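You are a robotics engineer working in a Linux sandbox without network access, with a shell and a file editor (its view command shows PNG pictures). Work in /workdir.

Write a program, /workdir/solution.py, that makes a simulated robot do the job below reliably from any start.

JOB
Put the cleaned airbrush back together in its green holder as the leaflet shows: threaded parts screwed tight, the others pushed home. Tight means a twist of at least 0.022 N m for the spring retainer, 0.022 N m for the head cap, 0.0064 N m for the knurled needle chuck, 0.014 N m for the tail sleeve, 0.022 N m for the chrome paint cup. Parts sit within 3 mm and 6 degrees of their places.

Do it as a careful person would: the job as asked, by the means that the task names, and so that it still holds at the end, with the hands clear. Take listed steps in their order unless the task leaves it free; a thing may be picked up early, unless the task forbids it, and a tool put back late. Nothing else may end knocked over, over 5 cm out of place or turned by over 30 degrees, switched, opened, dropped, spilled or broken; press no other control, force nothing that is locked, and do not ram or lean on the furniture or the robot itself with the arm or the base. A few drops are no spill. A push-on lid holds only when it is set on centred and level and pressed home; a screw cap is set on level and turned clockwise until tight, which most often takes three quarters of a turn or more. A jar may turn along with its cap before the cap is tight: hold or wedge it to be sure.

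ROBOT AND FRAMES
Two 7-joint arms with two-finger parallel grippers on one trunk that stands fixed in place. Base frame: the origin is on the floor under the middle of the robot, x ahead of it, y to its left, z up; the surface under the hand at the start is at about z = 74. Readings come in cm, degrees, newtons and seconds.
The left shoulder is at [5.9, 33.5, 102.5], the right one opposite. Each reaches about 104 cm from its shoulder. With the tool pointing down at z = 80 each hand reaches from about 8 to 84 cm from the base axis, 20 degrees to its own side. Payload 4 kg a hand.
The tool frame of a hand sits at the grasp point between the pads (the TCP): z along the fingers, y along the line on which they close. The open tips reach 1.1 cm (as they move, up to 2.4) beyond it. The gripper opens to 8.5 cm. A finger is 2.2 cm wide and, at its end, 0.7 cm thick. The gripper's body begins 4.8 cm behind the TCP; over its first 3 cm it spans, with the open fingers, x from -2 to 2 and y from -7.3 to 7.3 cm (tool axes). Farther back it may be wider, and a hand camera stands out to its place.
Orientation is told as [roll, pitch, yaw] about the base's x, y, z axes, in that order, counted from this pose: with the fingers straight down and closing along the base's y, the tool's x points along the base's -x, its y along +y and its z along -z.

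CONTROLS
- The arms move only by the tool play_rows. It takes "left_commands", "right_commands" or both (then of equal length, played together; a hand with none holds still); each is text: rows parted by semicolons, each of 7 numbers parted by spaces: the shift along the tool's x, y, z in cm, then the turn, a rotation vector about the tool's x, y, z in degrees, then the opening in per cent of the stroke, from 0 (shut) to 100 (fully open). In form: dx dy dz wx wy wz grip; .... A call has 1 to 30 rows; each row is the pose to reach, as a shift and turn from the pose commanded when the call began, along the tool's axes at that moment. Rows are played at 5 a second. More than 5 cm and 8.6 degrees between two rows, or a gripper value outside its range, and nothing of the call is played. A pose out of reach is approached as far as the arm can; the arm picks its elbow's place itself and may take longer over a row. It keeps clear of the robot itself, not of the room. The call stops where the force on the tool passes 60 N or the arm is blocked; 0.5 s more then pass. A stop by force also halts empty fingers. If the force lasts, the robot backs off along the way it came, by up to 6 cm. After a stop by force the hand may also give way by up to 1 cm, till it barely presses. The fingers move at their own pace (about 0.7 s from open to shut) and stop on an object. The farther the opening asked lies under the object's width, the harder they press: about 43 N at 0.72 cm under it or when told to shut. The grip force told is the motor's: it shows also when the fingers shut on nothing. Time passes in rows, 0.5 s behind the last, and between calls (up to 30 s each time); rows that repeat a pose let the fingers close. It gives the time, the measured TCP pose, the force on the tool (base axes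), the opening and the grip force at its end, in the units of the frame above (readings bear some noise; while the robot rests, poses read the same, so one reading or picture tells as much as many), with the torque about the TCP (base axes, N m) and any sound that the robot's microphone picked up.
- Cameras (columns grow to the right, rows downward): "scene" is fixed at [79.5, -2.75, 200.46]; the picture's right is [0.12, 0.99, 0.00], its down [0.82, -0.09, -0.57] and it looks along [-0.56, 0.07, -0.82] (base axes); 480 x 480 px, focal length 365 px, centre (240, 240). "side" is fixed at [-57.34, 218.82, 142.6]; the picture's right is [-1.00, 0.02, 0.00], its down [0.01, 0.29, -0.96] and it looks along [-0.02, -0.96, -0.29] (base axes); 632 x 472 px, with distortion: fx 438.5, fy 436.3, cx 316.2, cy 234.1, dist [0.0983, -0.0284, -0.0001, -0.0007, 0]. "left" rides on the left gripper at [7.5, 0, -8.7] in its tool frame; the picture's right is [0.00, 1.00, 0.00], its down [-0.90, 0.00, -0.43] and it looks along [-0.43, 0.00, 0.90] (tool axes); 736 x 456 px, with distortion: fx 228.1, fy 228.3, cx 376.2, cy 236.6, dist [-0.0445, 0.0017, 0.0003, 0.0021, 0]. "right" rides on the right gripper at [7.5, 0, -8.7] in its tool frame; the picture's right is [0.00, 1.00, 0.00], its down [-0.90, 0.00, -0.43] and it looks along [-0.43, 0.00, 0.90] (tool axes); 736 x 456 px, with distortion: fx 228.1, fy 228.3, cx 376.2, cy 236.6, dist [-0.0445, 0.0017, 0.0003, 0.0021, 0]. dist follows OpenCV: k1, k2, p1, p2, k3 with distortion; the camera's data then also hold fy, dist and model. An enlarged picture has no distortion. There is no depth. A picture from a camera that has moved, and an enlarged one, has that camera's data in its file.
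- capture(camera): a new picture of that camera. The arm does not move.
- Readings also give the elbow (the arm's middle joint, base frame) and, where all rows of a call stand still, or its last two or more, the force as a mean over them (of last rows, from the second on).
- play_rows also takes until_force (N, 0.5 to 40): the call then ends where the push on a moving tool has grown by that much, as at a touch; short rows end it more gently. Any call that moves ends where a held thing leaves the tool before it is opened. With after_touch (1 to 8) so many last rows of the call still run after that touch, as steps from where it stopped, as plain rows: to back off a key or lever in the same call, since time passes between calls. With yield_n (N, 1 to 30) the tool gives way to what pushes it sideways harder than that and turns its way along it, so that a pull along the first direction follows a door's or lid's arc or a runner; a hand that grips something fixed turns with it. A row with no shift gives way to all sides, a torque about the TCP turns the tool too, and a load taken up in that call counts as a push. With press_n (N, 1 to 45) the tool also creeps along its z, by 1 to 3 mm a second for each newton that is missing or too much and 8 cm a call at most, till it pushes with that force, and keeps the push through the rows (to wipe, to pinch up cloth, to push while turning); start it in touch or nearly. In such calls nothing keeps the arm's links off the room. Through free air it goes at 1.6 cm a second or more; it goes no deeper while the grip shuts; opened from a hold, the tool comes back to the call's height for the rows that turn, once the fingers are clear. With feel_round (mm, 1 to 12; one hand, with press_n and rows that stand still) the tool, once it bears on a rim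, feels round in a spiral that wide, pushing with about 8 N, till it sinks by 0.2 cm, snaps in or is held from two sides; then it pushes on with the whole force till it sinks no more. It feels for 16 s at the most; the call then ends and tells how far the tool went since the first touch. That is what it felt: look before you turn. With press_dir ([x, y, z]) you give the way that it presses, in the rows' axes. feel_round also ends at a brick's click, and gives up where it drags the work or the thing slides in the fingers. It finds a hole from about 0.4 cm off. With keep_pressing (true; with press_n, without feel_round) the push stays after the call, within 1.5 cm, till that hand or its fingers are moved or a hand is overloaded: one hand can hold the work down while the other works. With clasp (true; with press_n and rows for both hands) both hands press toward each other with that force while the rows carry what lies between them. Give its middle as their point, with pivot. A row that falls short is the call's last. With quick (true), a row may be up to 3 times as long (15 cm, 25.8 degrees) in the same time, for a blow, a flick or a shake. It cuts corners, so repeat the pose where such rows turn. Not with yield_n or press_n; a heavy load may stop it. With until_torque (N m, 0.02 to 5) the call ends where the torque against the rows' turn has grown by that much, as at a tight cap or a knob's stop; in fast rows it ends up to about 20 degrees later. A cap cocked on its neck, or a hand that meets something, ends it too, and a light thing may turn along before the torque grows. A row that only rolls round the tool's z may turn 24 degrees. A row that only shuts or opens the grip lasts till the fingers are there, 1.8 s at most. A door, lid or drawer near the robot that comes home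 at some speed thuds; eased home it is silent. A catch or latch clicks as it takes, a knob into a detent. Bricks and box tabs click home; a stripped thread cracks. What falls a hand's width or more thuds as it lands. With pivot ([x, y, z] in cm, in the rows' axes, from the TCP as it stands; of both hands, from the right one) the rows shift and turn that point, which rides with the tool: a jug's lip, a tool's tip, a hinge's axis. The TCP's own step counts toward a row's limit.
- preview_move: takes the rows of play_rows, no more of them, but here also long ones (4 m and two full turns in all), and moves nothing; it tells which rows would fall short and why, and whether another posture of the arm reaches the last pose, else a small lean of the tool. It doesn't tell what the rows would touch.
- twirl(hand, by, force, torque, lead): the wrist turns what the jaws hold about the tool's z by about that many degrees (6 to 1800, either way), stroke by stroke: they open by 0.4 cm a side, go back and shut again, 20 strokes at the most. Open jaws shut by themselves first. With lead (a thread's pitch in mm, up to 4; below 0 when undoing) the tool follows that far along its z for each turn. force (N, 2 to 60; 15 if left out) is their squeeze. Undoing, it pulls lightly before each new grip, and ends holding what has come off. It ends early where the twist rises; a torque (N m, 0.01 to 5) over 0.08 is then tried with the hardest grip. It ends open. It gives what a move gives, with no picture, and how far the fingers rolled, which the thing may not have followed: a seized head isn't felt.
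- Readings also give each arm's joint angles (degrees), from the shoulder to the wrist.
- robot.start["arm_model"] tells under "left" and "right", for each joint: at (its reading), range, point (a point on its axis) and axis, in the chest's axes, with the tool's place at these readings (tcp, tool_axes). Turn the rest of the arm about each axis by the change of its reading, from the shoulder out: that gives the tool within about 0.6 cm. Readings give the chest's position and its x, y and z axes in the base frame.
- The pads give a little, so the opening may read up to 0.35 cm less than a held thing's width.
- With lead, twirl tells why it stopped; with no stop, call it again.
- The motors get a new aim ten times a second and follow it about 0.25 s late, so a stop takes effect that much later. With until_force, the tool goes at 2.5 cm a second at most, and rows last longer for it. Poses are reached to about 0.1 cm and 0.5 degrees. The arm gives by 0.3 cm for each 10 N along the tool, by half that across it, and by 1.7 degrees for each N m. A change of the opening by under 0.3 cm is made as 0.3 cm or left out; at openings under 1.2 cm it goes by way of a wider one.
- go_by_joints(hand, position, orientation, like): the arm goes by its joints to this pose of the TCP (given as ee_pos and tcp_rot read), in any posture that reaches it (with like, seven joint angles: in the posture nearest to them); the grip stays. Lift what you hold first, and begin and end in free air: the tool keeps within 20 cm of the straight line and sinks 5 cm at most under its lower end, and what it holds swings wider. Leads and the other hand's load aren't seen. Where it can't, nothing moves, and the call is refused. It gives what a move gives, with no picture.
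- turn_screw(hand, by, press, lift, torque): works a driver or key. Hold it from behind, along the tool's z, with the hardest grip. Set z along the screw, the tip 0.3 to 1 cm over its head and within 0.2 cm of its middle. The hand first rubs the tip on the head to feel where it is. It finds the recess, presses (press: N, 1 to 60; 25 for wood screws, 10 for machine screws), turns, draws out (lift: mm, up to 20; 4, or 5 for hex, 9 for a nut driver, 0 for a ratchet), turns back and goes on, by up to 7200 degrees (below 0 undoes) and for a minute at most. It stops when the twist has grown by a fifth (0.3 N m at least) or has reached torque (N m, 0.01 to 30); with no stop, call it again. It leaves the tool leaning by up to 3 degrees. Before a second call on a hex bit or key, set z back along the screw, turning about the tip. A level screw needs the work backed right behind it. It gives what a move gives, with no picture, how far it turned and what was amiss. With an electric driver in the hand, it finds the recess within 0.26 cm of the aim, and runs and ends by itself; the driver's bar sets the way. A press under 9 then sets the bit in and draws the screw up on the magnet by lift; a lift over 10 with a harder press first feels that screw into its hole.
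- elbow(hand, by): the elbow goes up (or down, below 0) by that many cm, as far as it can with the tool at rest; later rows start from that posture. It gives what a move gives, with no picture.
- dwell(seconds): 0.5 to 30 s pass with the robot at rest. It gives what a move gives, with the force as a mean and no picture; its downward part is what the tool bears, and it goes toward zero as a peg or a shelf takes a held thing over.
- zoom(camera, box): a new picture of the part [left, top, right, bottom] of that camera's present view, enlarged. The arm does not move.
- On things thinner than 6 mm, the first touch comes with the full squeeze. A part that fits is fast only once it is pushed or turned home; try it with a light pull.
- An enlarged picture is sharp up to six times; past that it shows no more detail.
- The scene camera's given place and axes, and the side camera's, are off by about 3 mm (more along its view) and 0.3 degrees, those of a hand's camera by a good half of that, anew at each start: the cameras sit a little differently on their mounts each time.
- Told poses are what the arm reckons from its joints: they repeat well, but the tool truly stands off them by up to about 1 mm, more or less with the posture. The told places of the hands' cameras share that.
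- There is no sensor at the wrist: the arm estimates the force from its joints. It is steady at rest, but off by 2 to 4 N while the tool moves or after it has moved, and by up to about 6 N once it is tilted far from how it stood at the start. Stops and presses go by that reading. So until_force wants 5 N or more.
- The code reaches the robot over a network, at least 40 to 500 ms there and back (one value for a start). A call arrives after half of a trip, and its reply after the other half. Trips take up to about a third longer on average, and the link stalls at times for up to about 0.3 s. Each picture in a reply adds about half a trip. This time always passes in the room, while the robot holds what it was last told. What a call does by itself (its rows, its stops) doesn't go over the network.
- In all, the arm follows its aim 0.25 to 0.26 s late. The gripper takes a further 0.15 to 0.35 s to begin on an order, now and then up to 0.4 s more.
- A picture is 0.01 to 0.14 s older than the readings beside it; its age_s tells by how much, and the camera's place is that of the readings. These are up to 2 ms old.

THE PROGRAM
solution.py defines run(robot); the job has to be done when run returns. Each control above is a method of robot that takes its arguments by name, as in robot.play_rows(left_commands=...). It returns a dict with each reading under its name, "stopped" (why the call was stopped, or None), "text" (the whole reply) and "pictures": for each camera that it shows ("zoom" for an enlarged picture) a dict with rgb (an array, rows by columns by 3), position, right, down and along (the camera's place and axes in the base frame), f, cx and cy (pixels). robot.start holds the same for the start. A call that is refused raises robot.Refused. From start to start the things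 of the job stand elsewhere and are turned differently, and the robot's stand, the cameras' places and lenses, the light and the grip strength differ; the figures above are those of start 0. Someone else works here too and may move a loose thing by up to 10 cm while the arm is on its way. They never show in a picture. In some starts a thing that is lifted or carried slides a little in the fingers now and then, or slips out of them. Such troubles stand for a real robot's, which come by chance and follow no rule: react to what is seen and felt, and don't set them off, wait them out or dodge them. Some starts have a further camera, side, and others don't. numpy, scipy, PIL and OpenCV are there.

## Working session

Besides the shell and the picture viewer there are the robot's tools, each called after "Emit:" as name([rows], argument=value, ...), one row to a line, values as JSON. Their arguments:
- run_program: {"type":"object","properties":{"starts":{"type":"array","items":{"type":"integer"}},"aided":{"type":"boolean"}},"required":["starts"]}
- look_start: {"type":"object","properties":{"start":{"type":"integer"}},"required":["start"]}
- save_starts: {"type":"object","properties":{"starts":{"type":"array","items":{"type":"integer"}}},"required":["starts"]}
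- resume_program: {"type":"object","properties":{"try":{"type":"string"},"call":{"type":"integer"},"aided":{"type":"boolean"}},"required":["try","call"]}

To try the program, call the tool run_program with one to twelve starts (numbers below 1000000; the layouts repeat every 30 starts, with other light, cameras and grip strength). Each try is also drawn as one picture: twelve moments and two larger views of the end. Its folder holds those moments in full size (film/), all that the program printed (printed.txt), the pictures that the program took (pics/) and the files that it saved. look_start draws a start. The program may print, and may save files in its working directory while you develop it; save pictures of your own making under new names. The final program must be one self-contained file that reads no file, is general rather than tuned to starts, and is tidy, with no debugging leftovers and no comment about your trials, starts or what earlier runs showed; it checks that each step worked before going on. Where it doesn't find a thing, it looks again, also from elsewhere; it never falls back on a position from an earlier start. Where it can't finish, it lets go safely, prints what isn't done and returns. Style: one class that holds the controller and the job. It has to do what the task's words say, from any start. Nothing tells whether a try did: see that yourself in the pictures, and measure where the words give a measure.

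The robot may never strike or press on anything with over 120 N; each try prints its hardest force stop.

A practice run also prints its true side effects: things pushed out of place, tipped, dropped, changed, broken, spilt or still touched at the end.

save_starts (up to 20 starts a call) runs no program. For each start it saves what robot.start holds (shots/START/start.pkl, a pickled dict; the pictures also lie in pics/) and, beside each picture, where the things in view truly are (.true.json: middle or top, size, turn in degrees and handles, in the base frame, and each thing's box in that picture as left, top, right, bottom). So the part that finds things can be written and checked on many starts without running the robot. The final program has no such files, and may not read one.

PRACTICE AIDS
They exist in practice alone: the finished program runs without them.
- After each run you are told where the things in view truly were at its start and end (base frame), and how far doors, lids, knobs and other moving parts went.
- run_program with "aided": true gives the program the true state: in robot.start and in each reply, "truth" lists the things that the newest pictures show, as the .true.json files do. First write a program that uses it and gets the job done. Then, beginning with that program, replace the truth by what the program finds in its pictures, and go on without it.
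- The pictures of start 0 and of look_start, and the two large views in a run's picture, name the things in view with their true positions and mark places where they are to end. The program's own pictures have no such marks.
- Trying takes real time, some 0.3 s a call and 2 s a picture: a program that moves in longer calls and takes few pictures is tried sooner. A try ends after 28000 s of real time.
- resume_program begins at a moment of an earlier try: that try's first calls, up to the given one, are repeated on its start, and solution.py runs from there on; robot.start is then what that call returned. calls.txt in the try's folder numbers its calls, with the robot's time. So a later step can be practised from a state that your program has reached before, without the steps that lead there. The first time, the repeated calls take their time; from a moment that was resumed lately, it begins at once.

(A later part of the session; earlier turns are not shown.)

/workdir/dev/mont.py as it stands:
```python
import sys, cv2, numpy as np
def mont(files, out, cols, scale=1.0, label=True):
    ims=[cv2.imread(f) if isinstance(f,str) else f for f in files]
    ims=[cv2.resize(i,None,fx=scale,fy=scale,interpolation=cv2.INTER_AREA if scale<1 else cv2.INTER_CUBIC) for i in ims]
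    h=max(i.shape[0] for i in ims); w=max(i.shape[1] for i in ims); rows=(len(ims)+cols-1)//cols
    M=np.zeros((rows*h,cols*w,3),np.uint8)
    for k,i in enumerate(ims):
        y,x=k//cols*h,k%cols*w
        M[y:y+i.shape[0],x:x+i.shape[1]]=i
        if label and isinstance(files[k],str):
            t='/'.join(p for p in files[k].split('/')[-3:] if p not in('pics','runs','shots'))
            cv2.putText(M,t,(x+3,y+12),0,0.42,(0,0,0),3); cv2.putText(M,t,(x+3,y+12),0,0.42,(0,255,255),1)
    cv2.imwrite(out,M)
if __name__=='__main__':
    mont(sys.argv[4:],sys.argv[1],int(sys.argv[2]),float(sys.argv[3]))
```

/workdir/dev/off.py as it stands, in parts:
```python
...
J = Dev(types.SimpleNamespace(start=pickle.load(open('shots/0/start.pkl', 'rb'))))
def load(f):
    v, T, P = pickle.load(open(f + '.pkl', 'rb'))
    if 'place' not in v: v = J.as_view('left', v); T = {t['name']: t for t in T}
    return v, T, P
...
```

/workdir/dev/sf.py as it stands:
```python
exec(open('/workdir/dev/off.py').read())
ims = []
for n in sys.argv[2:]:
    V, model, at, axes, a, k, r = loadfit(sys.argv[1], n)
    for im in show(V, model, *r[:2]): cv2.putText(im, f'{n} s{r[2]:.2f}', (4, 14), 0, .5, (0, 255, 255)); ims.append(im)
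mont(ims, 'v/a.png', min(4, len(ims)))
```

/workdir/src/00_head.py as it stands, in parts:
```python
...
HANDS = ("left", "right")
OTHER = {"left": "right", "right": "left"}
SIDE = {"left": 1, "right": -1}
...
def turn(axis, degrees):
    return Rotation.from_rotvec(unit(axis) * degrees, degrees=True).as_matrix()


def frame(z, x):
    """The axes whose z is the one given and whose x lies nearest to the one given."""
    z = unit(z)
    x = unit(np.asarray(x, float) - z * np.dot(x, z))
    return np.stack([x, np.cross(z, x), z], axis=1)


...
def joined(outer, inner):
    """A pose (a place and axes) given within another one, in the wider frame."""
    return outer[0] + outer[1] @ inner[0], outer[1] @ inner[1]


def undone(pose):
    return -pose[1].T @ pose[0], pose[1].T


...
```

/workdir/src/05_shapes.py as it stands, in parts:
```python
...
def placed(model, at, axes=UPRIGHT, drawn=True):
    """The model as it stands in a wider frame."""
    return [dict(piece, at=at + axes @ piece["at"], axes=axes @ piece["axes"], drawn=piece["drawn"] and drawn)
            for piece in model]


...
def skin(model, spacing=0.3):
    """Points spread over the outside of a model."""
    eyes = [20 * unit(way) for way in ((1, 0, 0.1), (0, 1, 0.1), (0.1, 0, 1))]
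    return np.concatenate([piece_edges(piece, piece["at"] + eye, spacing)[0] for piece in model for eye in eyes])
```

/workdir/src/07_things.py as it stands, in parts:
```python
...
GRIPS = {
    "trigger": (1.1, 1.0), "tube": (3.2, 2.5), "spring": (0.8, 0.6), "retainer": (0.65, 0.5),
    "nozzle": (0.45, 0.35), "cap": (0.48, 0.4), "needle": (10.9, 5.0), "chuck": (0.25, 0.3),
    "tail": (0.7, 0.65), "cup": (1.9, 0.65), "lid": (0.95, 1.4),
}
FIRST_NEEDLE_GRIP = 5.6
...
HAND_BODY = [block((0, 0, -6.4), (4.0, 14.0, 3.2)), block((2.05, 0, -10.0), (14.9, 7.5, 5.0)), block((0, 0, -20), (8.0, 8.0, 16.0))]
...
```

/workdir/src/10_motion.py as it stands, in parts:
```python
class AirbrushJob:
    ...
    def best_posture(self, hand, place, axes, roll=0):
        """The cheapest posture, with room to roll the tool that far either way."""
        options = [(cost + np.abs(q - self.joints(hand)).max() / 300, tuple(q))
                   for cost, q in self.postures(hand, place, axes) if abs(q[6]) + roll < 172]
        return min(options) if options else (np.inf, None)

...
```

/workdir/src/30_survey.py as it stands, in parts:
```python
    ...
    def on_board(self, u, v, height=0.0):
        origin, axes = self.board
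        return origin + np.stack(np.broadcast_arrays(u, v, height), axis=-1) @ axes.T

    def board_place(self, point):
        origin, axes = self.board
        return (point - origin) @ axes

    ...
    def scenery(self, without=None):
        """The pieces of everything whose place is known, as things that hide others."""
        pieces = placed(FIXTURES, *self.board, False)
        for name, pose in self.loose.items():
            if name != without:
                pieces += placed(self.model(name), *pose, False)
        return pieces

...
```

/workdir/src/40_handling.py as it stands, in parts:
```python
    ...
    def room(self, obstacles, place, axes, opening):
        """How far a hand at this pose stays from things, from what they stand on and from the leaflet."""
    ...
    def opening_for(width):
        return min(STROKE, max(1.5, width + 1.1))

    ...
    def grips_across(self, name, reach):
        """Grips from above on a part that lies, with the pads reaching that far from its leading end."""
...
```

```bash
cd /workdir; ls runs | tail -14; for d in runs/054_*; do echo $d; grep -c '' $d/log.txt; grep 'TROUBLE' $d/log.txt | sed 's/^ *//' | cut -c1-170; tail -1 $d/log.txt | cut -c1-100; done; cat dev/off.py
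```

```text
053_start1
053_start12
053_start18
053_start7
054_start0
054_start1
054_start10
054_start12
054_start13
054_start16
054_start18
054_start3
054_start4
054_start5
runs/054_start0
554
#36 TROUBLE no hand can move the cup ['put_elsewhere', 'carry']
#154 TROUBLE the barrel doesn't go into the holder ['seat_barrel']
#262 TROUBLE the fingers meet 0.00 cm on the nozzle, not 0.74 ['squeeze']
#511 TROUBLE the cup is not where it was ['locate']
#538 TROUBLE the hands can't pass the cup ['hand_over']
#540 TROUBLE the hands can't pass the cup ['hand_over']
#596 TROUBLE the hands can't pass the cup ['hand_over']
#608 TROUBLE no hand can move the cup ['put_elsewhere', 'carry']
#678 TROUBLE a camera doesn't show the airbrush clearly ['line_up', 'agreeing']
#695 TROUBLE a camera doesn't show the airbrush clearly ['line_up', 'agreeing']
#777 TROUBLE a camera doesn't show the airbrush clearly ['line_up', 'agreeing']
#794 == state end real 4263 cpu 175 sim 1573 [16.09, 5.7, 132.9] [21.5, -22.89, 140.28]
runs/054_start1
559
#492 TROUBLE a camera doesn't show the airbrush clearly ['line_up', 'agreeing']
#617 TROUBLE the fingers meet 0.00 cm on the needle, not 0.14 ['squeeze']
#634 TROUBLE no hand can move the needle ['put_elsewhere', 'carry']
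#657 TROUBLE the needle is not where it was ['locate']
#701 TROUBLE a camera doesn't show the airbrush clearly ['line_up', 'agreeing']
#728 == state end real 5612 cpu 145 sim 1564 [8.49, 11.79, 138.7] [22.81, -18.5, 138.3]
runs/054_start10
526
#59 TROUBLE the right hand can't reach its aim ['reach', 'rise', 'move', 'play']
#73 TROUBLE the left hand can't reach its aim ['grasp', 'close_in', 'move', 'play']
#75 TROUBLE no hand can move the lid ['put_elsewhere', 'carry']
#341 TROUBLE the fingers meet 0.55 cm on the nozzle, not 0.74 ['squeeze']
#391 TROUBLE a camera doesn't show the airbrush clearly ['line_up', 'agreeing']
#425 TROUBLE a camera doesn't show the airbrush clearly ['line_up', 'agreeing']
#458 TROUBLE a camera doesn't show the airbrush clearly ['line_up', 'agreeing']
#530 TROUBLE a camera doesn't show the airbrush clearly ['line_up', 'agreeing']
#565 TROUBLE the hands can't pass the cup ['hand_over']
#567 TROUBLE the hands can't pass the cup ['hand_over']
#567 TROUBLE the hands can't pass the cup ['hand_over']
#631 TROUBLE the hands can't pass the cup ['hand_over']
#643 TROUBLE no hand can move the cup ['put_elsewhere', 'carry']
#670 TROUBLE the fingers meet something at the cup ['grasp', 'close_in']
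#697 TROUBLE the fingers meet something at the cup ['grasp', 'close_in']
#722 TROUBLE the cup is not where it was ['locate']
#724 == state end real 3358 cpu 149 sim 1428 [25.49, 12.31, 133.49] [19.01, -20.31, 140.51]
runs/054_start12
513
#447 TROUBLE the hands can't pass the cup ['hand_over']
#452 TROUBLE the hands can't pass the cup ['hand_over']
#452 TROUBLE the hands can't pass the cup ['hand_over']
#514 TROUBLE the hands can't pass the cup ['hand_over']
#526 TROUBLE no hand can move the cup ['put_elsewhere', 'carry']
#592 TROUBLE a camera doesn't show the airbrush clearly ['line_up', 'agreeing']
#609 TROUBLE a camera doesn't show the airbrush clearly ['line_up', 'agreeing']
#707 TROUBLE the lid isn't on the barrel ['measure_short']
#710 == state end real 4271 cpu 134 sim 1478 [12.49, 11.41, 138.0] [42.5, -47.52, 117.49]
runs/054_start13
565
#204 TROUBLE a camera doesn't show the airbrush clearly ['measure_short', 'agreeing']
#276 TROUBLE the fingers meet 0.47 cm on the nozzle, not 0.74 ['squeeze']
#344 TROUBLE the fingers meet 0.47 cm on the nozzle, not 0.74 ['squeeze']
#406 TROUBLE the fingers meet 0.47 cm on the nozzle, not 0.74 ['squeeze']
#687 TROUBLE the fingers meet 0.00 cm on the needle, not 0.14 ['squeeze']
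#687 == state end real 5605 cpu 125 sim 1483 [9.09, 11.5, 138.5] [47.61, -38.59, 104.98]
runs/054_start16
564
#369 TROUBLE the fingers meet 0.00 cm on the needle, not 0.14 ['squeeze']
#385 TROUBLE the needle is not where it was ['locate']
#398 TROUBLE no hand can move the needle ['put_elsewhere', 'carry']
#410 TROUBLE no hand can move the needle ['put_elsewhere', 'carry']
#454 TROUBLE a camera doesn't show the airbrush clearly ['line_up', 'agreeing']
#491 TROUBLE a camera doesn't show the airbrush clearly ['line_up', 'agreeing']
#530 TROUBLE a camera doesn't show the airbrush clearly ['line_up', 'agreeing']
#608 TROUBLE a camera doesn't show the airbrush clearly ['line_up', 'agreeing']
#670 TROUBLE a camera doesn't show the airbrush clearly ['line_up', 'agreeing']
#704 TROUBLE a camera doesn't show the airbrush clearly ['line_up', 'agreeing']
#738 TROUBLE a camera doesn't show the airbrush clearly ['line_up', 'agreeing']
#808 TROUBLE a camera doesn't show the airbrush clearly ['line_up', 'agreeing']
#829 == state end real 4810 cpu 179 sim 1730 [13.69, 16.61, 140.5] [14.09, -11.8, 137.89]
runs/054_start18
592
#295 TROUBLE the fingers meet 0.00 cm on the nozzle, not 0.74 ['squeeze']
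#330 TROUBLE no hand can move the nozzle ['put_elsewhere', 'carry']
#367 TROUBLE the nozzle is not where it was ['locate']
#406 TROUBLE the nozzle is not where it was ['locate']
#416 TROUBLE the cap is not where it was ['locate']
#432 TROUBLE no hand can move the cap ['put_elsewhere', 'carry']
#453 TROUBLE the cap is not where it was ['locate']
#478 TROUBLE the cap is not where it was ['locate']
#489 TROUBLE the cup is not where it was ['locate']
#531 TROUBLE the cup had to be moved first ['pick_up']
#568 TROUBLE the cup is not where it was ['locate']
#593 TROUBLE the cup is not where it was ['locate']
#595 TROUBLE no hand can move the cup ['put_elsewhere', 'carry']
#614 TROUBLE the lid is not where it was ['locate']
#639 TROUBLE the lid is not where it was ['locate']
#664 TROUBLE the lid is not where it was ['locate']
#666 == state end real 2708 cpu 195 sim 1216 [23.18, 15.22, 136.52] [28.01, -24.5, 137.3]
runs/054_start3
395
#360 TROUBLE the hands can't pass the cup ['hand_over']
#365 TROUBLE the hands can't pass the cup ['hand_over']
#365 TROUBLE the hands can't pass the cup ['hand_over']
#423 TROUBLE the hands can't pass the cup ['hand_over']
#435 TROUBLE no hand can move the cup ['put_elsewhere', 'carry']
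#490 TROUBLE the lid has left the fingers ['reach', 'travel', 'hop', 'check_hold']
#558 TROUBLE a camera doesn't show the airbrush clearly ['line_up', 'agreeing']
#589 TROUBLE the lid is not where it was ['locate']
#591 == state end real 3215 cpu 115 sim 1462 [15.39, 10.8, 137.01] [14.42, -16.91, 140.49]
runs/054_start4
528
#265 TROUBLE the fingers meet 0.00 cm on the nozzle, not 0.74 ['squeeze']
#282 TROUBLE no hand can move the nozzle ['put_elsewhere', 'carry']
#308 TROUBLE the nozzle is not where it was ['locate']
#333 TROUBLE the nozzle is not where it was ['locate']
#447 TROUBLE the hands can't pass the cup ['hand_over']
#449 TROUBLE the hands can't pass the cup ['hand_over']
#449 TROUBLE the hands can't pass the cup ['hand_over']
#514 TROUBLE the hands can't pass the cup ['hand_over']
#517 TROUBLE no hand can move the cup ['put_elsewhere', 'carry']
#586 TROUBLE the lid has left the fingers ['travel', 'travel', 'hop', 'check_hold']
#668 TROUBLE the lid isn't on the barrel ['measure_short']
#697 TROUBLE no hand can move the lid ['put_elsewhere', 'carry']
#697 == state end real 3533 cpu 168 sim 1579 [11.21, 14.8, 140.11] [11.79, -17.7, 141.31]
runs/054_start5
729
#176 TROUBLE the tube has left the fingers ['travel', 'travel', 'hop', 'check_hold']
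#189 TROUBLE no hand can move the tube ['put_elsewhere', 'carry']
#193 TROUBLE no hand can move the tube ['put_elsewhere', 'carry']
#199 TROUBLE no hand can move the tube ['put_elsewhere', 'carry']
#246 TROUBLE a camera doesn't show the airbrush clearly ['line_up', 'agreeing']
#279 TROUBLE a camera doesn't show the airbrush clearly ['line_up', 'agreeing']
#309 TROUBLE the spring has left the fingers ['travel', 'travel', 'hop', 'check_hold']
#330 TROUBLE no hand can move the spring ['put_elsewhere', 'carry']
#371 TROUBLE a camera doesn't show the airbrush clearly ['line_up', 'agreeing']
#404 TROUBLE a camera doesn't show the airbrush clearly ['line_up', 'agreeing']
#442 TROUBLE a camera doesn't show the airbrush clearly ['line_up', 'agreeing']
#515 TROUBLE a camera doesn't show the airbrush clearly ['line_up', 'agreeing']
#595 TROUBLE the fingers meet 0.00 cm on the needle, not 0.14 ['squeeze']
#625 TROUBLE the needle is not where it was ['locate']
#650 TROUBLE the needle is not where it was ['locate']
#658 TROUBLE no hand can move the needle ['put_elsewhere', 'carry']
#705 TROUBLE the seat of the chuck doesn't show ['line_up']
#738 TROUBLE the seat of the chuck doesn't show ['line_up']
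#771 TROUBLE the seat of the chuck doesn't show ['line_up']
#819 TROUBLE the fingers meet 1.29 cm on the chuck, not 0.88 ['squeeze']
#869 TROUBLE the seat of the tail doesn't show ['line_up']
#902 TROUBLE the seat of the tail doesn't show ['line_up']
#935 TROUBLE the seat of the tail doesn't show ['line_up']
#1008 TROUBLE the seat of the tail doesn't show ['line_up']
#1028 == state end real 4791 cpu 206 sim 2230 [22.49, 20.92, 139.3] [29.71, -9.89, 128.49]
import glob, os, sys
os.chdir('/workdir'); sys.path.insert(0, 'dev')
exec(''.join(open(f).read() for f in sorted(glob.glob('src/[0-8]*.py')) + ['dev/consts.py', 'dev/dbg.py']))
from mont import mont
J = Dev(types.SimpleNamespace(start=pickle.load(open('shots/0/start.pkl', 'rb'))))
def load(f):
    v, T, P = pickle.load(open(f + '.pkl', 'rb'))
    if 'place' not in v: v = J.as_view('left', v); T = {t['name']: t for t in T}
    return v, T, P
def ray(v, px): return unit(v['axes'] @ np.r_[(np.array(px, float) - v['centre']) / v['focal'], 1])
def circles(v, base, axis, prof, scale=2, box=None, col=(0, 0, 255)):
    im = cv2.resize(v['rgb'][:, :, ::-1], None, fx=scale, fy=scale, interpolation=cv2.INTER_CUBIC); A = frame(axis, [0.3, 0.5, 0.81])
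    t = np.radians(np.arange(0, 360, 10))
    for h, r in prof:
        for p in J.project(v, np.array(base) + A[:, 2] * h + r * (np.outer(np.cos(t), A[:, 0]) + np.outer(np.sin(t), A[:, 1]))):
            cv2.circle(im, tuple(int(round((x + .5) * scale - .5)) for x in p), 1, col, -1)
    return im if box is None else im[box[1] * scale:box[3] * scale, box[0] * scale:box[2] * scale]
def rect(v, base, axis, h0, h1, r=1.0, ppc=200, grid=0.5):
    """picture laid on the plane through the axis that faces the camera; axis runs to the right"""
    axis = unit(axis); base = np.array(base, float); side = unit(np.cross(axis, v['place'] - base))
    hs = np.arange(h0, h1, 1 / ppc); rs = np.arange(-r, r, 1 / ppc)
    P = base + hs[None, :, None] * axis + rs[:, None, None] * side
    im = cv2.remap(v['rgb'][:, :, ::-1], J.project(v, P).astype(np.float32), None, cv2.INTER_CUBIC)
    for h in np.arange(np.ceil(h0 / .1) * .1, h1, .1):
        big = abs(h / grid - round(h / grid)) < 1e-3; x = int((h - h0) * ppc)
        cv2.line(im, (x, 0), (x, 14 if big else 6), (0, 255, 255)); cv2.line(im, (x, len(rs)), (x, len(rs) - (14 if big else 6)), (0, 255, 255))
        if big:
            cv2.putText(im, '%.1f' % h, (x - 10, 26), 0, .4, (0, 255, 255))
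            for q in np.arange(-np.floor(r / .1) * .1, r, .1): cv2.circle(im, (x, int((q + r) * ppc)), 2 if abs(q / .5 - round(q / .5)) < 1e-3 else 1, (0, 0, 255), -1)
    return im
def overlay(v, model, scale=2, around=None, size=(360, 360), pixels=5):
    im = cv2.resize(v['rgb'][:, :, ::-1], None, fx=scale, fy=scale, interpolation=cv2.INTER_CUBIC)
    pts, ang = J.drawing(v, model + v.get('hiding', []), pixels); sp = (J.project(v, pts) + .5) * scale - .5
    for p in sp: cv2.circle(im, tuple(int(round(x)) for x in p), 1, (0, 0, 255), -1)
    c = (sp.min(0) + sp.max(0)) / 2 if around is None else (J.project(v, around) + .5) * scale
    return cv2.getRectSubPix(im, size, tuple(map(float, c))) if size else im
def tru(T, name): return [t for n, t in T.items() if name in n][0]
def loadfit(run, n):
    V, model, at, axes, a, k, r = pickle.loads(zlib.decompress(open(glob.glob(f'runs/{run}*/fit{n}.pkz')[0], 'rb').read()))
    return [dict(v, rgb=cv2.imdecode(v['rgb'], 1)) for v in V], model, at, axes, a, k, r
def show(V, model, at, axes, size=380):
    out = []
    for v in V:
        pts, _ = J.drawing(v, placed(model, at, axes), 6); sp = J.project(v, pts if len(pts) else at[None]); span = max(np.ptp(sp, axis=0).max() * 1.3, 130); sc = size / span; c = (sp.min(0) + sp.max(0)) / 2
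        M = np.array([[sc, 0, size / 2 - c[0] * sc], [0, sc, size / 2 - c[1] * sc]]); im = cv2.warpAffine(v['rgb'][:, :, ::-1], M, (size, size), flags=cv2.INTER_CUBIC if sc > 1 else cv2.INTER_AREA)
        for p in J.project(v, J.drawing(v, placed(model, at, axes), 7 / sc)[0]): cv2.circle(im, tuple(int(round(x)) for x in M @ [*p, 1]), 1, (0, 0, 255), -1)
        out.append(im)
    return out
```

```bash
cd /workdir; for d in runs/054_*; do echo $d $(stat -c '%y' $d/state_* | sort | sed -n '1p;$p' | cut -c12-19); done; grep -n 'fit_part needle' runs/054_start16/log.txt | head -2; awk '/fit_part needle/{f=1} f{print; n++} n>62{exit}' runs/054_start16/log.txt | grep -v '== state' | sed 's/^ *//' | cut -c1-220
```

```text
runs/054_start0 14:34:10 15:44:19
runs/054_start1 14:34:02 16:06:25
runs/054_start10 14:34:21 15:29:13
runs/054_start12 14:33:58 15:44:06
runs/054_start13 14:33:59 16:06:20
runs/054_start16 14:34:48 15:53:42
runs/054_start18 14:34:21 15:18:20
runs/054_start3 14:34:25 15:26:49
runs/054_start4 14:34:02 15:31:49
runs/054_start5 14:34:55 15:53:24
233:#351 fit_part needle
252:#373 fit_part needle
#351 fit_part needle
#351 take needle
#351 pick_up needle
#351 grasp right needle
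#362 locate needle
#362 fit50 locate s0.89 by [ 1.16 -0.02  6.86] [0. 0. 0.] 0.3s
#362 -> [ 37.74 -35.56  87.71] t0.0 h0.0 true [37.7, -35.6, 80.8] y-92 t1
#366 locate needle
#366 fit51 locate s0.77 by [-0.26 -0.16  0.  ] [0. 0. 0.] 0.2s
#366 -> [ 37.48 -35.71  87.71] t0.0 h0.0 true [37.7, -35.6, 80.8] y-92 t1
#367 squeeze right needle 0.14
#369 TROUBLE the fingers meet 0.00 cm on the needle, not 0.14 ['squeeze']
#369  l [29.22, -0.24, 83.86] F [ 0.2 -0.2 -0.7] w 1.27 39 [-0.4, 0.3, 83.7] [  83.   33.   40.  113.  149.  -44. -109.]
#369  r [37.52, -35.7, 89.75] F [ 0.3  2.  -0.5] w 1.48 0 [0.1, 0.1, 29.8] [ 51.  28.  77. 124. 146. -54.  76.]
#369 recover
#373 set_up
#373 move_holder
#373 fit_part needle
#373 take needle
#373 pick_up needle
#374 grasp right needle
#381 locate needle
#381 fit52 locate s0.47 by [0.56 0.06 1.38] [ -6.1 -16.9   0.1] 1.1s
#381 -> [ 36.32 -35.04  88.8 ] t17.9 h160.1 true [37.7, -35.6, 80.8] y-92 t1
#385 locate needle
#385 fit53 locate s0.10 by [ 0.26 -0.24  0.11] [0. 0. 0.] 0.2s
#385 TROUBLE the needle is not where it was ['locate']
#385  l [42.22, 29.64, 105.93] F [0.8 0.  0.2] w 2.37 0 [0.0, -0.1, 0.2] [ 68.  25.  91.  97. 155. -84.  26.]
#385  r [35.75, -34.79, 90.76] F [-0.2  2.6 -0.5] w 1.48 0 [-10.7, -14.5, 17.4] [ 85.  22. 105. 141. 139. -32.  66.]
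#385 recover
#386 set_up
#386 find needle
#390 recognise right
#392 -> needle s0.17 [ 43.37 -17.06  74.97] t90.0 h96.6 true [37.7, -35.6, 80.8] y-92 t1
#392 recognise right
#394 -> needle s0.00 [27.11 -5.74 74.07] t90.0 h358.8 true [37.7, -35.6, 80.8] y-92 t1
#394 recognise left
#396 -> needle s0.43 [62.8  12.26 74.07] t90.0 h190.6 true [37.7, -35.6, 80.8] y-92 t1
#396 recognise right
#398 -> needle s0.63 [33.03 -0.31 74.97] t90.0 h268.0 true [37.7, -35.6, 80.8] y-92 t1
#398 move_holder
#398 fit_part needle
#398 take needle
#398 pick_up needle
#398 put_elsewhere needle
#398 TROUBLE no hand can move the needle ['put_elsewhere', 'carry']
#398  l [41.1, 6.7, 105.86] F [0.2 0.8 0.1] w 2.37 0 [-0.2, 0.0, 0.1] [ 76.  25.  60.  84. 158. -84. -16.]
#398  r [39.48, -27.27, 105.87] F [ 1.7  2.2 -1.9] w 1.48 0 [0.0, 0.1, 0.3] [ 79.  24.  98. 101. 156. -84.  23.]
#398 recover
#398 set_up
#398 find needle
#400 recognise right
#402 -> needle s0.36 [ 60.09 -20.21  74.07] t90.0 h14.8 true [37.7, -35.6, 80.8] y-92 t1
#402 recognise right
#404 -> needle s0.44 [ 61.37 -30.79  74.07] t90.0 h173.8 true [37.7, -35.6, 80.8] y-92 t1
#404 recognise right
```

```bash
cd /workdir; ls -la --time-style=full-iso runs/054_start13 | grep -v 'fit\|state_' ; ls -la --time-style=full-iso runs/ | tail -14; ls -la --time-style=full-iso v | sort -k7 | tail -5; stat -c '%y %n' src/* solution.py
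```

```text
total 14484
drwxr-xr-x  4 agent agent    4096 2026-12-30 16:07:54.632525644 +0000 .
drwxr-xr-x 80 agent agent    4096 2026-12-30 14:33:32.052254937 +0000 ..
-rw-r--r--  1 agent agent   14818 1970-01-01 00:00:00.000000000 +0000 calls.txt
drwxr-xr-x  2 agent agent    4096 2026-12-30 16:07:54.312525628 +0000 film
-rw-r--r--  1 agent agent 1061507 1970-01-01 00:00:00.000000000 +0000 film.png
-rw-r--r--  1 agent agent   33821 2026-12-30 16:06:20.622514359 +0000 log.txt
drwxr-xr-x  2 agent agent   12288 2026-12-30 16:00:02.448346506 +0000 pics
-rw-r--r--  1 agent agent     590 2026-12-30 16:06:20.616521149 +0000 printed.txt
-rw-r--r--  1 agent agent   96782 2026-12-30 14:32:54.512652837 +0000 solution.py
drwxr-xr-x  4 agent agent 4096 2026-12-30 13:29:45.328071995 +0000 053_start1
drwxr-xr-x  4 agent agent 4096 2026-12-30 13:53:37.752140474 +0000 053_start12
drwxr-xr-x  4 agent agent 4096 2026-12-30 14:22:32.860223423 +0000 053_start18
drwxr-xr-x  4 agent agent 4096 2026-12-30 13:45:13.972116390 +0000 053_start7
drwxr-xr-x  4 agent agent 4096 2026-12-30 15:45:05.828460206 +0000 054_start0
drwxr-xr-x  4 agent agent 4096 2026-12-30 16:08:14.536526595 +0000 054_start1
drwxr-xr-x  4 agent agent 4096 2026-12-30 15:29:48.844416369 +0000 054_start10
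drwxr-xr-x  4 agent agent 4096 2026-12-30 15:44:58.296459846 +0000 054_start12
drwxr-xr-x  4 agent agent 4096 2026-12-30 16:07:54.632525644 +0000 054_start13
drwxr-xr-x  4 agent agent 4096 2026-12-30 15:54:22.500486819 +0000 054_start16
drwxr-xr-x  4 agent agent 4096 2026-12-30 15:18:52.684385000 +0000 054_start18
drwxr-xr-x  4 agent agent 4096 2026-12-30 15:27:26.392409558 +0000 054_start3
drwxr-xr-x  4 agent agent 4096 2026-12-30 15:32:29.172424033 +0000 054_start4
drwxr-xr-x  4 agent agent 4096 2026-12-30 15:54:16.356486525 +0000 054_start5
-rw-r--r--  1 agent agent 1327539 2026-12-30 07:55:39.263113668 +0000 m2.png
-rw-r--r--  1 agent agent  883045 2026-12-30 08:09:44.895154094 +0000 m1.png
-rw-r--r--  1 agent agent 1159130 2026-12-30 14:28:57.152241795 +0000 a.png
-rw-r--r--  1 agent agent 1272746 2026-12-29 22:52:35.137555942 +0000 c.png
drwxr-xr-x 10 agent agent    4096 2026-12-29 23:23:49.845645565 +0000 ..
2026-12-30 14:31:25.806870305 +0000 src/00_head.py
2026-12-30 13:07:10.370244519 +0000 src/05_shapes.py
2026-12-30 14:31:25.730885392 +0000 src/07_things.py
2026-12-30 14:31:25.754822748 +0000 src/10_motion.py
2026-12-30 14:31:52.124089221 +0000 src/20_vision.py
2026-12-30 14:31:25.822960749 +0000 src/30_survey.py
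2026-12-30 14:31:25.824988302 +0000 src/40_handling.py
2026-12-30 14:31:25.758883484 +0000 src/50_holder.py
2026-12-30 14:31:25.802830399 +0000 src/60_parts.py
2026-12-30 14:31:25.750873012 +0000 src/70_job.py
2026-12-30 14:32:05.184250784 +0000 solution.py
```

```bash
cd /workdir; for r in 054_start1 054_start13 054_start5; do echo == $r; awk '/fit_part needle/{f=1} f{print; n++} n>13{exit}' runs/$r/log.txt | grep -v '== state' | sed 's/^ *//' | cut -c1-220 | tail -9; done; python3 dev/sf.py 054_start16 50 51
```

```text
== 054_start1
#474 locate needle
#474 fit64 locate s0.72 by [ 0.7  -0.02  3.67] [0. 0. 0.] 0.3s
#474 -> [ 37.62 -21.76  84.52] t0.0 h0.0 true [38.2, -21.8, 80.8] y-90 t1
#478 locate needle
#478 fit65 locate s0.78 by [1.08 0.14 0.  ] [0. 0. 0.] 0.2s
#478 -> [ 38.71 -21.62  84.52] t0.0 h0.0 true [38.2, -21.8, 80.8] y-90 t1
#479 squeeze right needle 0.14
#480 -> r [38.67, -21.59, 86.53] F [-2.6  1.2  1.8] w 0.12 41 [0.3, 0.0, 29.8] [ 64.  31.  63. 122. 143. -50.  51.]
#482 steady_barrel left
== 054_start13
#619 locate needle
#619 fit85 locate s0.71 by [0.6  0.03 3.72] [0. 0. 0.] 0.3s
#619 -> [ 39.77 -21.08  84.57] t0.0 h0.0 true [40.4, -21.2, 80.8] y-88 t1
#623 locate needle
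#623 fit86 locate s0.94 by [0.91 0.09 0.  ] [0. 0. 0.] 0.2s
#623 -> [ 40.69 -20.99  84.57] t0.0 h0.0 true [40.4, -21.2, 80.8] y-88 t1
#624 squeeze right needle 0.14
#625 -> r [40.66, -20.99, 86.6] F [-1.1 -1.1 -0.1] w 0.12 40 [0.0, 0.0, 29.9] [ 63.  34.  64. 118. 140. -53.  53.]
#627 steady_barrel left
== 054_start5
#542 locate needle
#542 fit54 locate s0.72 by [ 0.02 -0.24  2.91] [0. 0. 0.] 0.3s
#542 -> [ 50.37 -32.85  83.76] t0.0 h0.0 true [50.4, -32.7, 80.8] y-89 t1
#546 locate needle
#546 fit55 locate s0.70 by [ 0.23 -0.04  0.  ] [0. 0. 0.] 0.2s
#546 -> [ 50.61 -32.9   83.76] t0.0 h0.0 true [50.4, -32.7, 80.8] y-89 t1
#548 squeeze right needle 0.14
#549 -> r [50.61, -32.88, 85.78] F [-1.  -0.   0.6] w 0.12 40 [0.1, 0.0, -15.1] [ 35.  40.  54. 104. 141. -57.  21.]
#551 steady_barrel left
```

View /workdir/v/a.png

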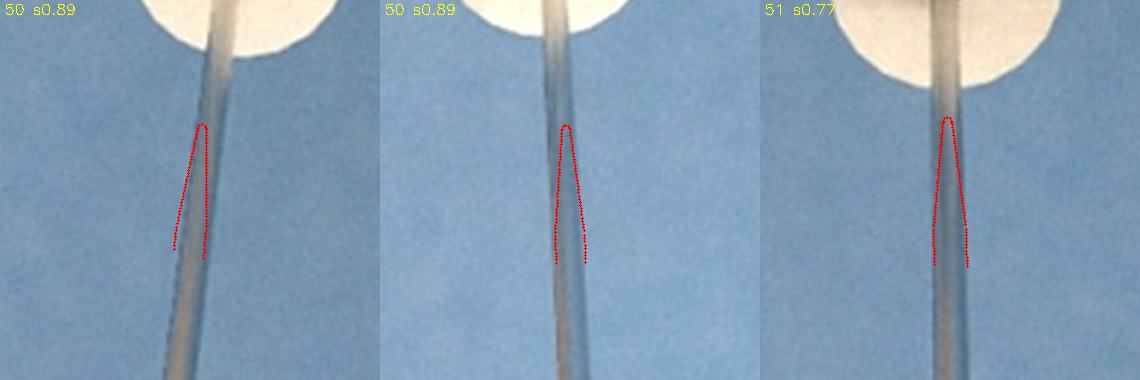

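```bash
cd /workdir; awk '/fit_part cup/{f=1} f{print; n++} n>24{exit}' runs/054_start3/log.txt | sed 's/^ *//' | cut -c1-220; cat > dev/t_ho.py <<'E'
exec(open('/workdir/dev/off.py').read())
def state(run, n):
    J.__dict__.update(pickle.load(open(f'runs/{run}/state_{n}.pkl','rb')))
    J.pose = lambda h: J.aim[h]
state(sys.argv[1], sys.argv[2])
giver = [h for h in HANDS if J.holding[h]][0]; self = J
taker, (name, held, _) = OTHER[giver], self.holding[giver]
print(giver, name, held)
height = max(FIRST_NEEDLE_GRIP if name == "needle" else GRIPS[name][0], GRIPS[name][1] + 0.1 if name != "lid" else 0)
back = SIDE[taker] * Y
obstacles = skin(self.scenery(), 0.4)
for above in (13, 22):
    for roll in range(0, 360, 30):
        at = self.on_board(-2, 0, above)
        give = joined((at, turn(back, roll) @ frame(back, Z)), undone(held))
        both = np.r_[obstacles, skin(placed(HAND_BODY, *give), 0.4)]
        for sign in (1, -1):
            take = at + back * (height + 2.4), frame(-back, sign * give[1][:, 1])
            rooms = [self.room(obstacles, *give, 3), *(self.room(both, take[0] + back * step, take[1], 3) for step in (0, 5, 10))]
            print(above, roll, sign, give[1][:,2], np.round(rooms,1), '%.1f %.1f' % (self.best_posture(giver, *give)[0], self.best_posture(taker, *take, 40)[0]))
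E
ls runs/054_start3 | grep state_3; python3 dev/t_ho.py 054_start3 360
```

```text
#339 fit_part cup
#339 take cup
#339 pick_up cup
#339 grasp left cup
#349 locate cup
#349 fit44 locate s0.68 by [-0.09 -0.09 -0.05] [-0.7  0.9 -0.8] 1.2s
#349 -> [47.04 35.81 76.  ] t68.2 h198.8 true [47.1, 35.8, 76.0] y19 t69
#353 locate cup
#353 fit45 locate s0.53 by [ 0.05 -0.01  0.  ] [0. 0. 0.] 0.2s
#353 -> [47.08 35.8  76.  ] t68.2 h198.8 true [47.1, 35.8, 76.0] y19 t69
#358 squeeze left cup 1.08
#359 -> l [49.01, 36.5, 77.37] F [3.3 0.6 0.3] w 1.13 46 [-0.1, -0.1, 18.9] [ 26.  47.  47. 110. 131. -45.  31.]
#360 == state hand_over real 2532 cpu 78 sim 956 [33.21, 19.91, 131.79] [8.68, -0.3, 128.8]
#360 hand_over left
#360 TROUBLE the hands can't pass the cup ['hand_over']
#360  l [49.04, 36.43, 79.34] F [ 1.2  0.9 -0.8] w 1.13 46 [-0.1, -0.1, 18.9] [ 27.  45.  49. 110. 133. -48.  29.]
#360  r [30.23, 17.92, 83.93] F [-1.3  2.8 -0.8] w 1.28 46 [0.0, 0.1, -93.6] [  86.   51.   43.   79.  144.  -64. -133.]
#360 recover
#365 set_up
#365 == state move_holder real 2565 cpu 79 sim 968 [25.2, 20.3, 137.69] [8.11, -3.31, 132.2]
#365 move_holder
#365 == state fit_part real 2565 cpu 79 sim 968 [25.2, 20.3, 137.69] [8.11, -3.31, 132.2]
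#365 fit_part cup
#365 take cup
#365 == state hand_over real 2565 cpu 79 sim 968 [25.2, 20.3, 137.69] [8.11, -3.31, 132.2]
state_32.pkl
state_339.pkl
state_360.pkl
state_365.pkl
state_376.pkl
state_383.pkl
left cup (array([ 0.47, -0.  ,  2.  ]), array([[ 0.37,  0.01,  0.93],
       [ 0.03, -1.  ,  0.  ],
       [ 0.93,  0.03, -0.37]]))
13 0 1 [-0.03  0.37  0.93] [-16.6   0.    0.    0. ] inf 1.0
13 0 -1 [-0.03  0.37  0.93] [-16.6   0.    0.    0. ] inf 1.3
13 30 1 [-0.49  0.37  0.79] [-14.1   0.    0.    0. ] inf 1.0
13 30 -1 [-0.49  0.37  0.79] [-14.1   0.    0.    0. ] inf 1.4
13 60 1 [-0.82  0.37  0.44] [-9.3  0.   0.   0. ] inf 1.0
13 60 -1 [-0.82  0.37  0.44] [-9.3  0.   0.   0. ] inf inf
13 90 1 [-0.93  0.37 -0.03] [-6.1  0.   0.   0. ] inf 1.0
13 90 -1 [-0.93  0.37 -0.03] [-6.1  0.   0.   0. ] inf inf
13 120 1 [-0.79  0.37 -0.49] [5.5 0.  0.  0. ] inf 1.1
13 120 -1 [-0.79  0.37 -0.49] [5.5 0.  0.  0. ] inf inf
13 150 1 [-0.44  0.37 -0.82] [10.9  0.   0.   0. ] 4.0 1.2
13 150 -1 [-0.44  0.37 -0.82] [10.9  0.   0.   0. ] 4.0 1.0
13 180 1 [ 0.03  0.37 -0.93] [10.  0.  0.  0.] 4.8 1.3
13 180 -1 [ 0.03  0.37 -0.93] [10.  0.  0.  0.] 4.8 1.0
13 210 1 [ 0.49  0.37 -0.79] [8.9 0.  0.  0. ] inf 1.4
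13 210 -1 [ 0.49  0.37 -0.79] [8.9 0.  0.  0. ] inf 1.0
13 240 1 [ 0.82  0.37 -0.44] [6.6 0.  0.  0. ] inf inf
13 240 -1 [ 0.82  0.37 -0.44] [6.6 0.  0.  0. ] inf 1.0
13 270 1 [0.93 0.37 0.03] [4.2 0.  0.  0. ] inf inf
13 270 -1 [0.93 0.37 0.03] [4.2 0.  0.  0. ] inf 1.0
13 300 1 [0.79 0.37 0.49] [-5.1  0.   0.   0. ] inf inf
13 300 -1 [0.79 0.37 0.49] [-5.1  0.   0.   0. ] inf 1.1
13 330 1 [0.44 0.37 0.82] [-14.9   0.    0.    0. ] inf 1.0
13 330 -1 [0.44 0.37 0.82] [-14.9   0.    0.    0. ] inf 1.2
22 0 1 [-0.03  0.37  0.93] [-7.6  0.   0.7  2.6] inf 1.4
22 0 -1 [-0.03  0.37  0.93] [-7.6  0.   0.7  2.6] inf 1.7
22 30 1 [-0.49  0.37  0.79] [-5.1  0.   0.7  2.6] inf 1.4
22 30 -1 [-0.49  0.37  0.79] [-5.1  0.   0.7  2.6] inf 1.8
22 60 1 [-0.82  0.37  0.44] [-3.9  0.   0.7  2.6] inf 1.4
22 60 -1 [-0.82  0.37  0.44] [-3.9  0.   0.7  0.5] inf inf
22 90 1 [-0.93  0.37 -0.03] [-0.7  0.   0.7  2.6] inf 1.4
22 90 -1 [-0.93  0.37 -0.03] [-0.7  0.   0.7  0.6] inf inf
22 120 1 [-0.79  0.37 -0.49] [10.9  0.   0.7  2.6] inf 1.5
22 120 -1 [-0.79  0.37 -0.49] [10.9  0.   0.7  1.9] inf inf
22 150 1 [-0.44  0.37 -0.82] [17.7  0.   0.7  2.6] 6.3 1.6
22 150 -1 [-0.44  0.37 -0.82] [17.7  0.   0.7  2.6] 6.3 1.4
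22 180 1 [ 0.03  0.37 -0.93] [16.7  0.   0.7  2.6] 5.6 1.7
22 180 -1 [ 0.03  0.37 -0.93] [16.7  0.   0.7  2.6] 5.6 1.4
22 210 1 [ 0.49  0.37 -0.79] [15.8  0.   0.7  2.6] inf 1.8
22 210 -1 [ 0.49  0.37 -0.79] [15.8  0.   0.7  2.6] inf 1.4
22 240 1 [ 0.82  0.37 -0.44] [12.9  0.   0.7  0.5] inf inf
22 240 -1 [ 0.82  0.37 -0.44] [12.9  0.   0.7  2.6] inf 1.4
22 270 1 [0.93 0.37 0.03] [9.6 0.  0.7 0.6] inf inf
22 270 -1 [0.93 0.37 0.03] [9.6 0.  0.7 2.6] inf 1.4
22 300 1 [0.79 0.37 0.49] [3.9 0.  0.7 1.9] inf inf
22 300 -1 [0.79 0.37 0.49] [3.9 0.  0.7 2.6] inf 1.5
22 330 1 [0.44 0.37 0.82] [-5.9  0.   0.7  2.6] inf 1.4
22 330 -1 [0.44 0.37 0.82] [-5.9  0.   0.7  2.6] inf 1.6
```

```bash
cd /workdir; cat > dev/t_mv.py <<'E'
exec(open('/workdir/dev/off.py').read())
def state(run, n):
    J.__dict__.update(pickle.load(open(f'runs/{run}/state_{n}.pkl','rb')))
    J.pose = lambda h: J.aim[h]
self = J
for run, n, name in [('054_start0',36,'cup'),('054_start3',435,'cup'),('054_start5',189,'tube'),('054_start5',330,'spring'),('054_start18',330,'nozzle'),('054_start4',282,'nozzle'),('054_start1',634,'needle'),('054_start5',658,'needle'),('054_start10',75,'lid'),('054_start4',697,'lid'),('054_start18',432,'cap')]:
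    f = f'runs/{run}/state_{n}.pkl'
    if not os.path.exists(f): print('no', f); continue
    state(run, n)
    if name not in J.loose: print(run, name, 'gone'); continue
    at, axes = J.loose[name]
    tr = [l for l in open(f'runs/{run}/log.txt') if f'-> {name}' in l and int(l.split('#')[1].split()[0]) <= n][-1:]
    print(run, name, 'uv', J.board_place(at), 'back', axes[:, 2], 'holder', J.board_place(J.loose['holder'][0]), tr)
    for reach in (GRIPS[name][1], 3.6) if name == 'cup' else (GRIPS[name][1],):
        G = self.grips_across(name, reach)
        print('   reach', reach, len(G), [(h[0], round(min(self.room(self.obstacles(h, name), p - a[:, 2] * b, a, self.opening_for(w)) for b in (0, 2, 4)), 2), round(self.best_posture(h, p, a)[0] + self.best_posture(h, p + 12 * Z, a)[0], 1)) for p, a, w in G[::2] for h in HANDS])
E
python3 dev/t_mv.py 2>&1 | sed 's/np.float64//g'
```

```text
<string>:41: RuntimeWarning: invalid value encountered in divide
054_start0 cup gone
054_start3 cup uv [-41.95  -8.42 -74.9 ] back [0. 0. 1.] holder [-11.7    8.94   0.09] ['      #383 -> cup s0.75 [44.04  8.52 76.02] t69.7 h180.3 true [44.1, 8.5, 76.0] y0 t69\n']
   reach 0.65 0 []
   reach 3.6 0 []
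054_start5 tube gone
054_start5 spring uv [-52.24   8.14 -74.9 ] back [0. 0. 1.] holder [-11.86   9.49  -0.22] ['      #330 -> spring s0.00 [57.   19.75 75.6 ] t5.0 h354.9 true [38.9, -8.8, 75.3] y68 t91\n']
   reach 0.6 0 []
054_start18 nozzle gone
054_start4 nozzle gone
054_start1 needle gone
054_start5 needle uv [-52.23   8.13 -74.9 ] back [0. 0. 1.] holder [-11.82   9.45  -0.18] ['      #658 -> needle s0.94 [ 68.46 -14.87  74.07] t90.0 h83.7 true [40.1, -0.5, 81.7] y175 t94\n']
   reach 5.0 0 []
054_start10 lid gone
054_start4 lid uv [-42.26   6.04 -74.9 ] back [0. 0. 1.] holder [-11.48   9.44  -0.38] ['      #697 -> lid s0.38 [ 32.74 -24.7   76.11] t37.2 h48.1 true [28.7, -1.3, 77.5] y59 t129\n']
   reach 1.4 0 []
054_start18 cap gone
```

```bash
cd /workdir; grep -l feel_round runs/*/solution.py dev/*.py 2>/dev/null | head -20; grep -h -i 'feel\|felt' runs/*/printed.txt runs/*/log.txt 2>/dev/null | cut -c1-260 | head -12; awk '/fit_part nozzle/{f=1} f{print; n++} n>48{exit}' runs/054_start4/log.txt | grep -v '== state' | sed 's/^ *//' | cut -c1-200
```

```text
runs/032_start7/solution.py
felt #18 l [32.94, -2.75, 82.05] F [ 2.  14.2  2.9] T [0.55, 0.01, -0.81] w 0.68 39
#187 fit_part nozzle
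#187 take nozzle
#187 pick_up nozzle
#187 grasp left nozzle
#196 locate nozzle
#196 fit20 locate s0.83 by [-0.09  0.08  0.08] [0. 0. 0.] 0.4s
#196 -> [36.    5.16 77.33] t0.0 h0.0 true [36.0, 5.0, 77.3] y-90 t0
#200 locate nozzle
#200 fit21 locate s0.83 by [-0.01 -0.02  0.  ] [0. 0. 0.] 0.1s
#200 -> [35.99  5.14 77.33] t0.0 h0.0 true [36.0, 5.0, 77.3] y-90 t0
#201 squeeze left nozzle 0.74
#202 -> l [35.98, 5.17, 79.31] F [ 1.  -0.8  1.2] w 0.7 44 [-0.2, 0.0, -60.1] [ 69.  40.  38. 114. 142. -40.  54.]
#205 steady_barrel right
#213 locate holder
#213 fit22 locate s0.61 by [ 0.2 -0.1  0. ] [-0.  -0.   0.1] 5.1s
#213 -> [30.61  2.49 78.54] t0.0 h86.3 true [30.4, 2.4, 78.5] y-94 t0
#217 locate holder
#217 fit23 locate s0.54 by [-0.04 -0.02  0.  ] [0. 0. 0.] 0.6s
#217 -> [30.57  2.47 78.54] t0.0 h86.3 true [30.4, 2.4, 78.5] y-94 t0
#219 squeeze right barrel 1.3
#220 -> r [30.59, 2.93, 83.87] F [ 0.  -0.2 -0.5] w 1.29 44 [0.0, 0.1, -93.8] [  81.   36.   38.  107.  150.  -48. -122.]
#220 line_up left nozzle
#230 fit24 line_up s0.39 by [-0.17  0.07  0.03] [0. 0. 0.] 1.1s
#230 fit25 agreeing s0.50 by [ 0.19 -0.06  0.01] [0. 0. 0.] 0.3s
#230 fit26 agreeing s0.49 by [ 0.19 -0.06  0.01] [0. 0. 0.] 0.3s
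#230 measure_held left
#230 fit27 measure_held s0.76 by [0.02 0.07 0.05] [-1.   2.3  0. ] 1.1s
#230 -> in hand [-0.01  0.07  2.93] [-0.04 -0.02 -1.  ] [31.05  9.89 82.05] t91.1 h84.0 true [31.1, 9.8, 82.0] y-4 t90
#230 enter left nozzle
#237 slide_in left nozzle 0.3
#237 creep left nozzle 0.3 5
#239 -> push 5.2 short 0.59 [30.93 10.09 82.21] dF [-1.6  5.3 -0. ] w 0.7
#240 creep left nozzle 0.3 7.5
#241 -> push 8.4 short 0.48 [30.9   9.99 82.18] dF [-2.3  8.6 -1.4] w 0.7
#242 creep left nozzle 0.3 7.5
#245 -> push 9.6 short 0.37 [30.93  9.87 82.18] dF [-1.9  9.8  0.4] w 0.67
#246 creep left nozzle 0.3 7.5
#246 -> push 10.2 short 0.32 [30.97  9.82 82.2 ] dF [-1.9 10.4 -0.2] w 0.67
#246 push_home left nozzle 15
#246 creep left nozzle -0.3 9
#246 -> push 10.2 short 0.32 [30.97  9.82 82.2 ] dF [-1.9 10.4 -0.2] w 0.67
#247 creep left nozzle -0.3 12
#248 -> push 12.5 short 0.22 [30.91  9.72 82.21] dF [-2.8 12.7  2.6] w 0.67
#249 creep left nozzle -0.3 15
#250 -> push 15.6 short 0.09 [30.95  9.59 82.15] dF [-2.  15.8  2. ] w 0.67
```

```bash
cd /workdir; grep -n -B6 -A6 feel_round runs/032_start7/solution.py | cut -c1-220; cat runs/032_start7/printed.txt | cut -c1-300 | tail -30; grep -n feel runs/032_start7/calls.txt | cut -c1-400; python3 dev/sf.py 054_start4 24 25 26 27
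```

```text
364-    for a in (12, -12, 12, -12, 0):
365-        j.move(L, None, turn(Y, a) @ WF, swing=6, rest=1); j.say(L, 'roll'); j.tr('nozzle')
366-    j.shot(R, FRONT, 6, 'a')
367-    P1 = j.aim[L][0]
368-    j.play(L, [(P1 + 0.12 * np.array([np.cos(t), 0, np.sin(t)]), WF) for t in np.radians(np.arange(0, 720, 45))] + [(P1, WF)] * 3); j.say(L, 'circled'); j.tr('nozzle', 'barrel')
369-    j.shot(R, FRONT, 6, 'b')
370:    j.move(L, rest=3, press_n=14, feel_round=2); j.say(L, 'felt'); j.tr('nozzle', 'barrel')
371-    j.shot(R, FRONT, 6, 'c')
start #8 l [32.92, -1.97, 82.07] F [2.3 5.2 0.3] T [0.42, 0.0, -0.54] w 0.68 40
in #9 l [32.89, -2.54, 82.05] F [ 1.4 12.8  1.9] T [0.39, 0.0, -0.57] w 0.68 40
      true bare airbrush barrel [32.9, -9.5, 80.6] -170.0 90
      true brass nozzle [32.9, -4.4, 82.1] -105.0 90
roll #10 l [32.91, -2.56, 82.05] F [ 2.5 11.3  2.6] T [0.55, -0.05, -0.87] w 0.68 39
      true brass nozzle [32.9, -4.5, 82.1] -3.0 90
roll #11 l [32.92, -2.59, 82.04] F [ 2.1 11.7  2. ] T [0.5, 0.07, -0.59] w 0.68 40
      true brass nozzle [32.9, -4.5, 82.1] -179.0 90
roll #12 l [32.91, -2.63, 82.06] F [ 1.4 11.7  2.7] T [0.5, 0.08, -0.57] w 0.68 39
      true brass nozzle [32.9, -4.5, 82.1] -3.0 90
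roll #13 l [32.91, -2.64, 82.05] F [ 2.8 11.7  1.1] T [0.45, -0.12, -0.6] w 0.68 39
      true brass nozzle [32.9, -4.5, 82.1] -179.0 90
roll #14 l [32.91, -2.65, 82.05] F [ 2.5 11.6  1.6] T [0.35, -0.1, -0.9] w 0.68 40
      true brass nozzle [32.9, -4.5, 82.1] -98.0 90
circled #16 l [32.91, -2.66, 82.05] F [ 2.4 11.8  1.7] T [0.38, -0.09, -0.87] w 0.68 39
      true bare airbrush barrel [32.9, -9.5, 80.6] -174.0 90
      true brass nozzle [32.9, -4.5, 82.1] -101.0 90
   >> 18 the left tool went since the first touch: [0.03, -0.11, 0.03]
felt #18 l [32.94, -2.75, 82.05] F [ 2.  14.2  2.9] T [0.55, 0.01, -0.81] w 0.68 39
      true bare airbrush barrel [32.9, -9.6, 80.6] -145.0 90
      true brass nozzle [32.9, -4.6, 82.1] 173.0 90
```

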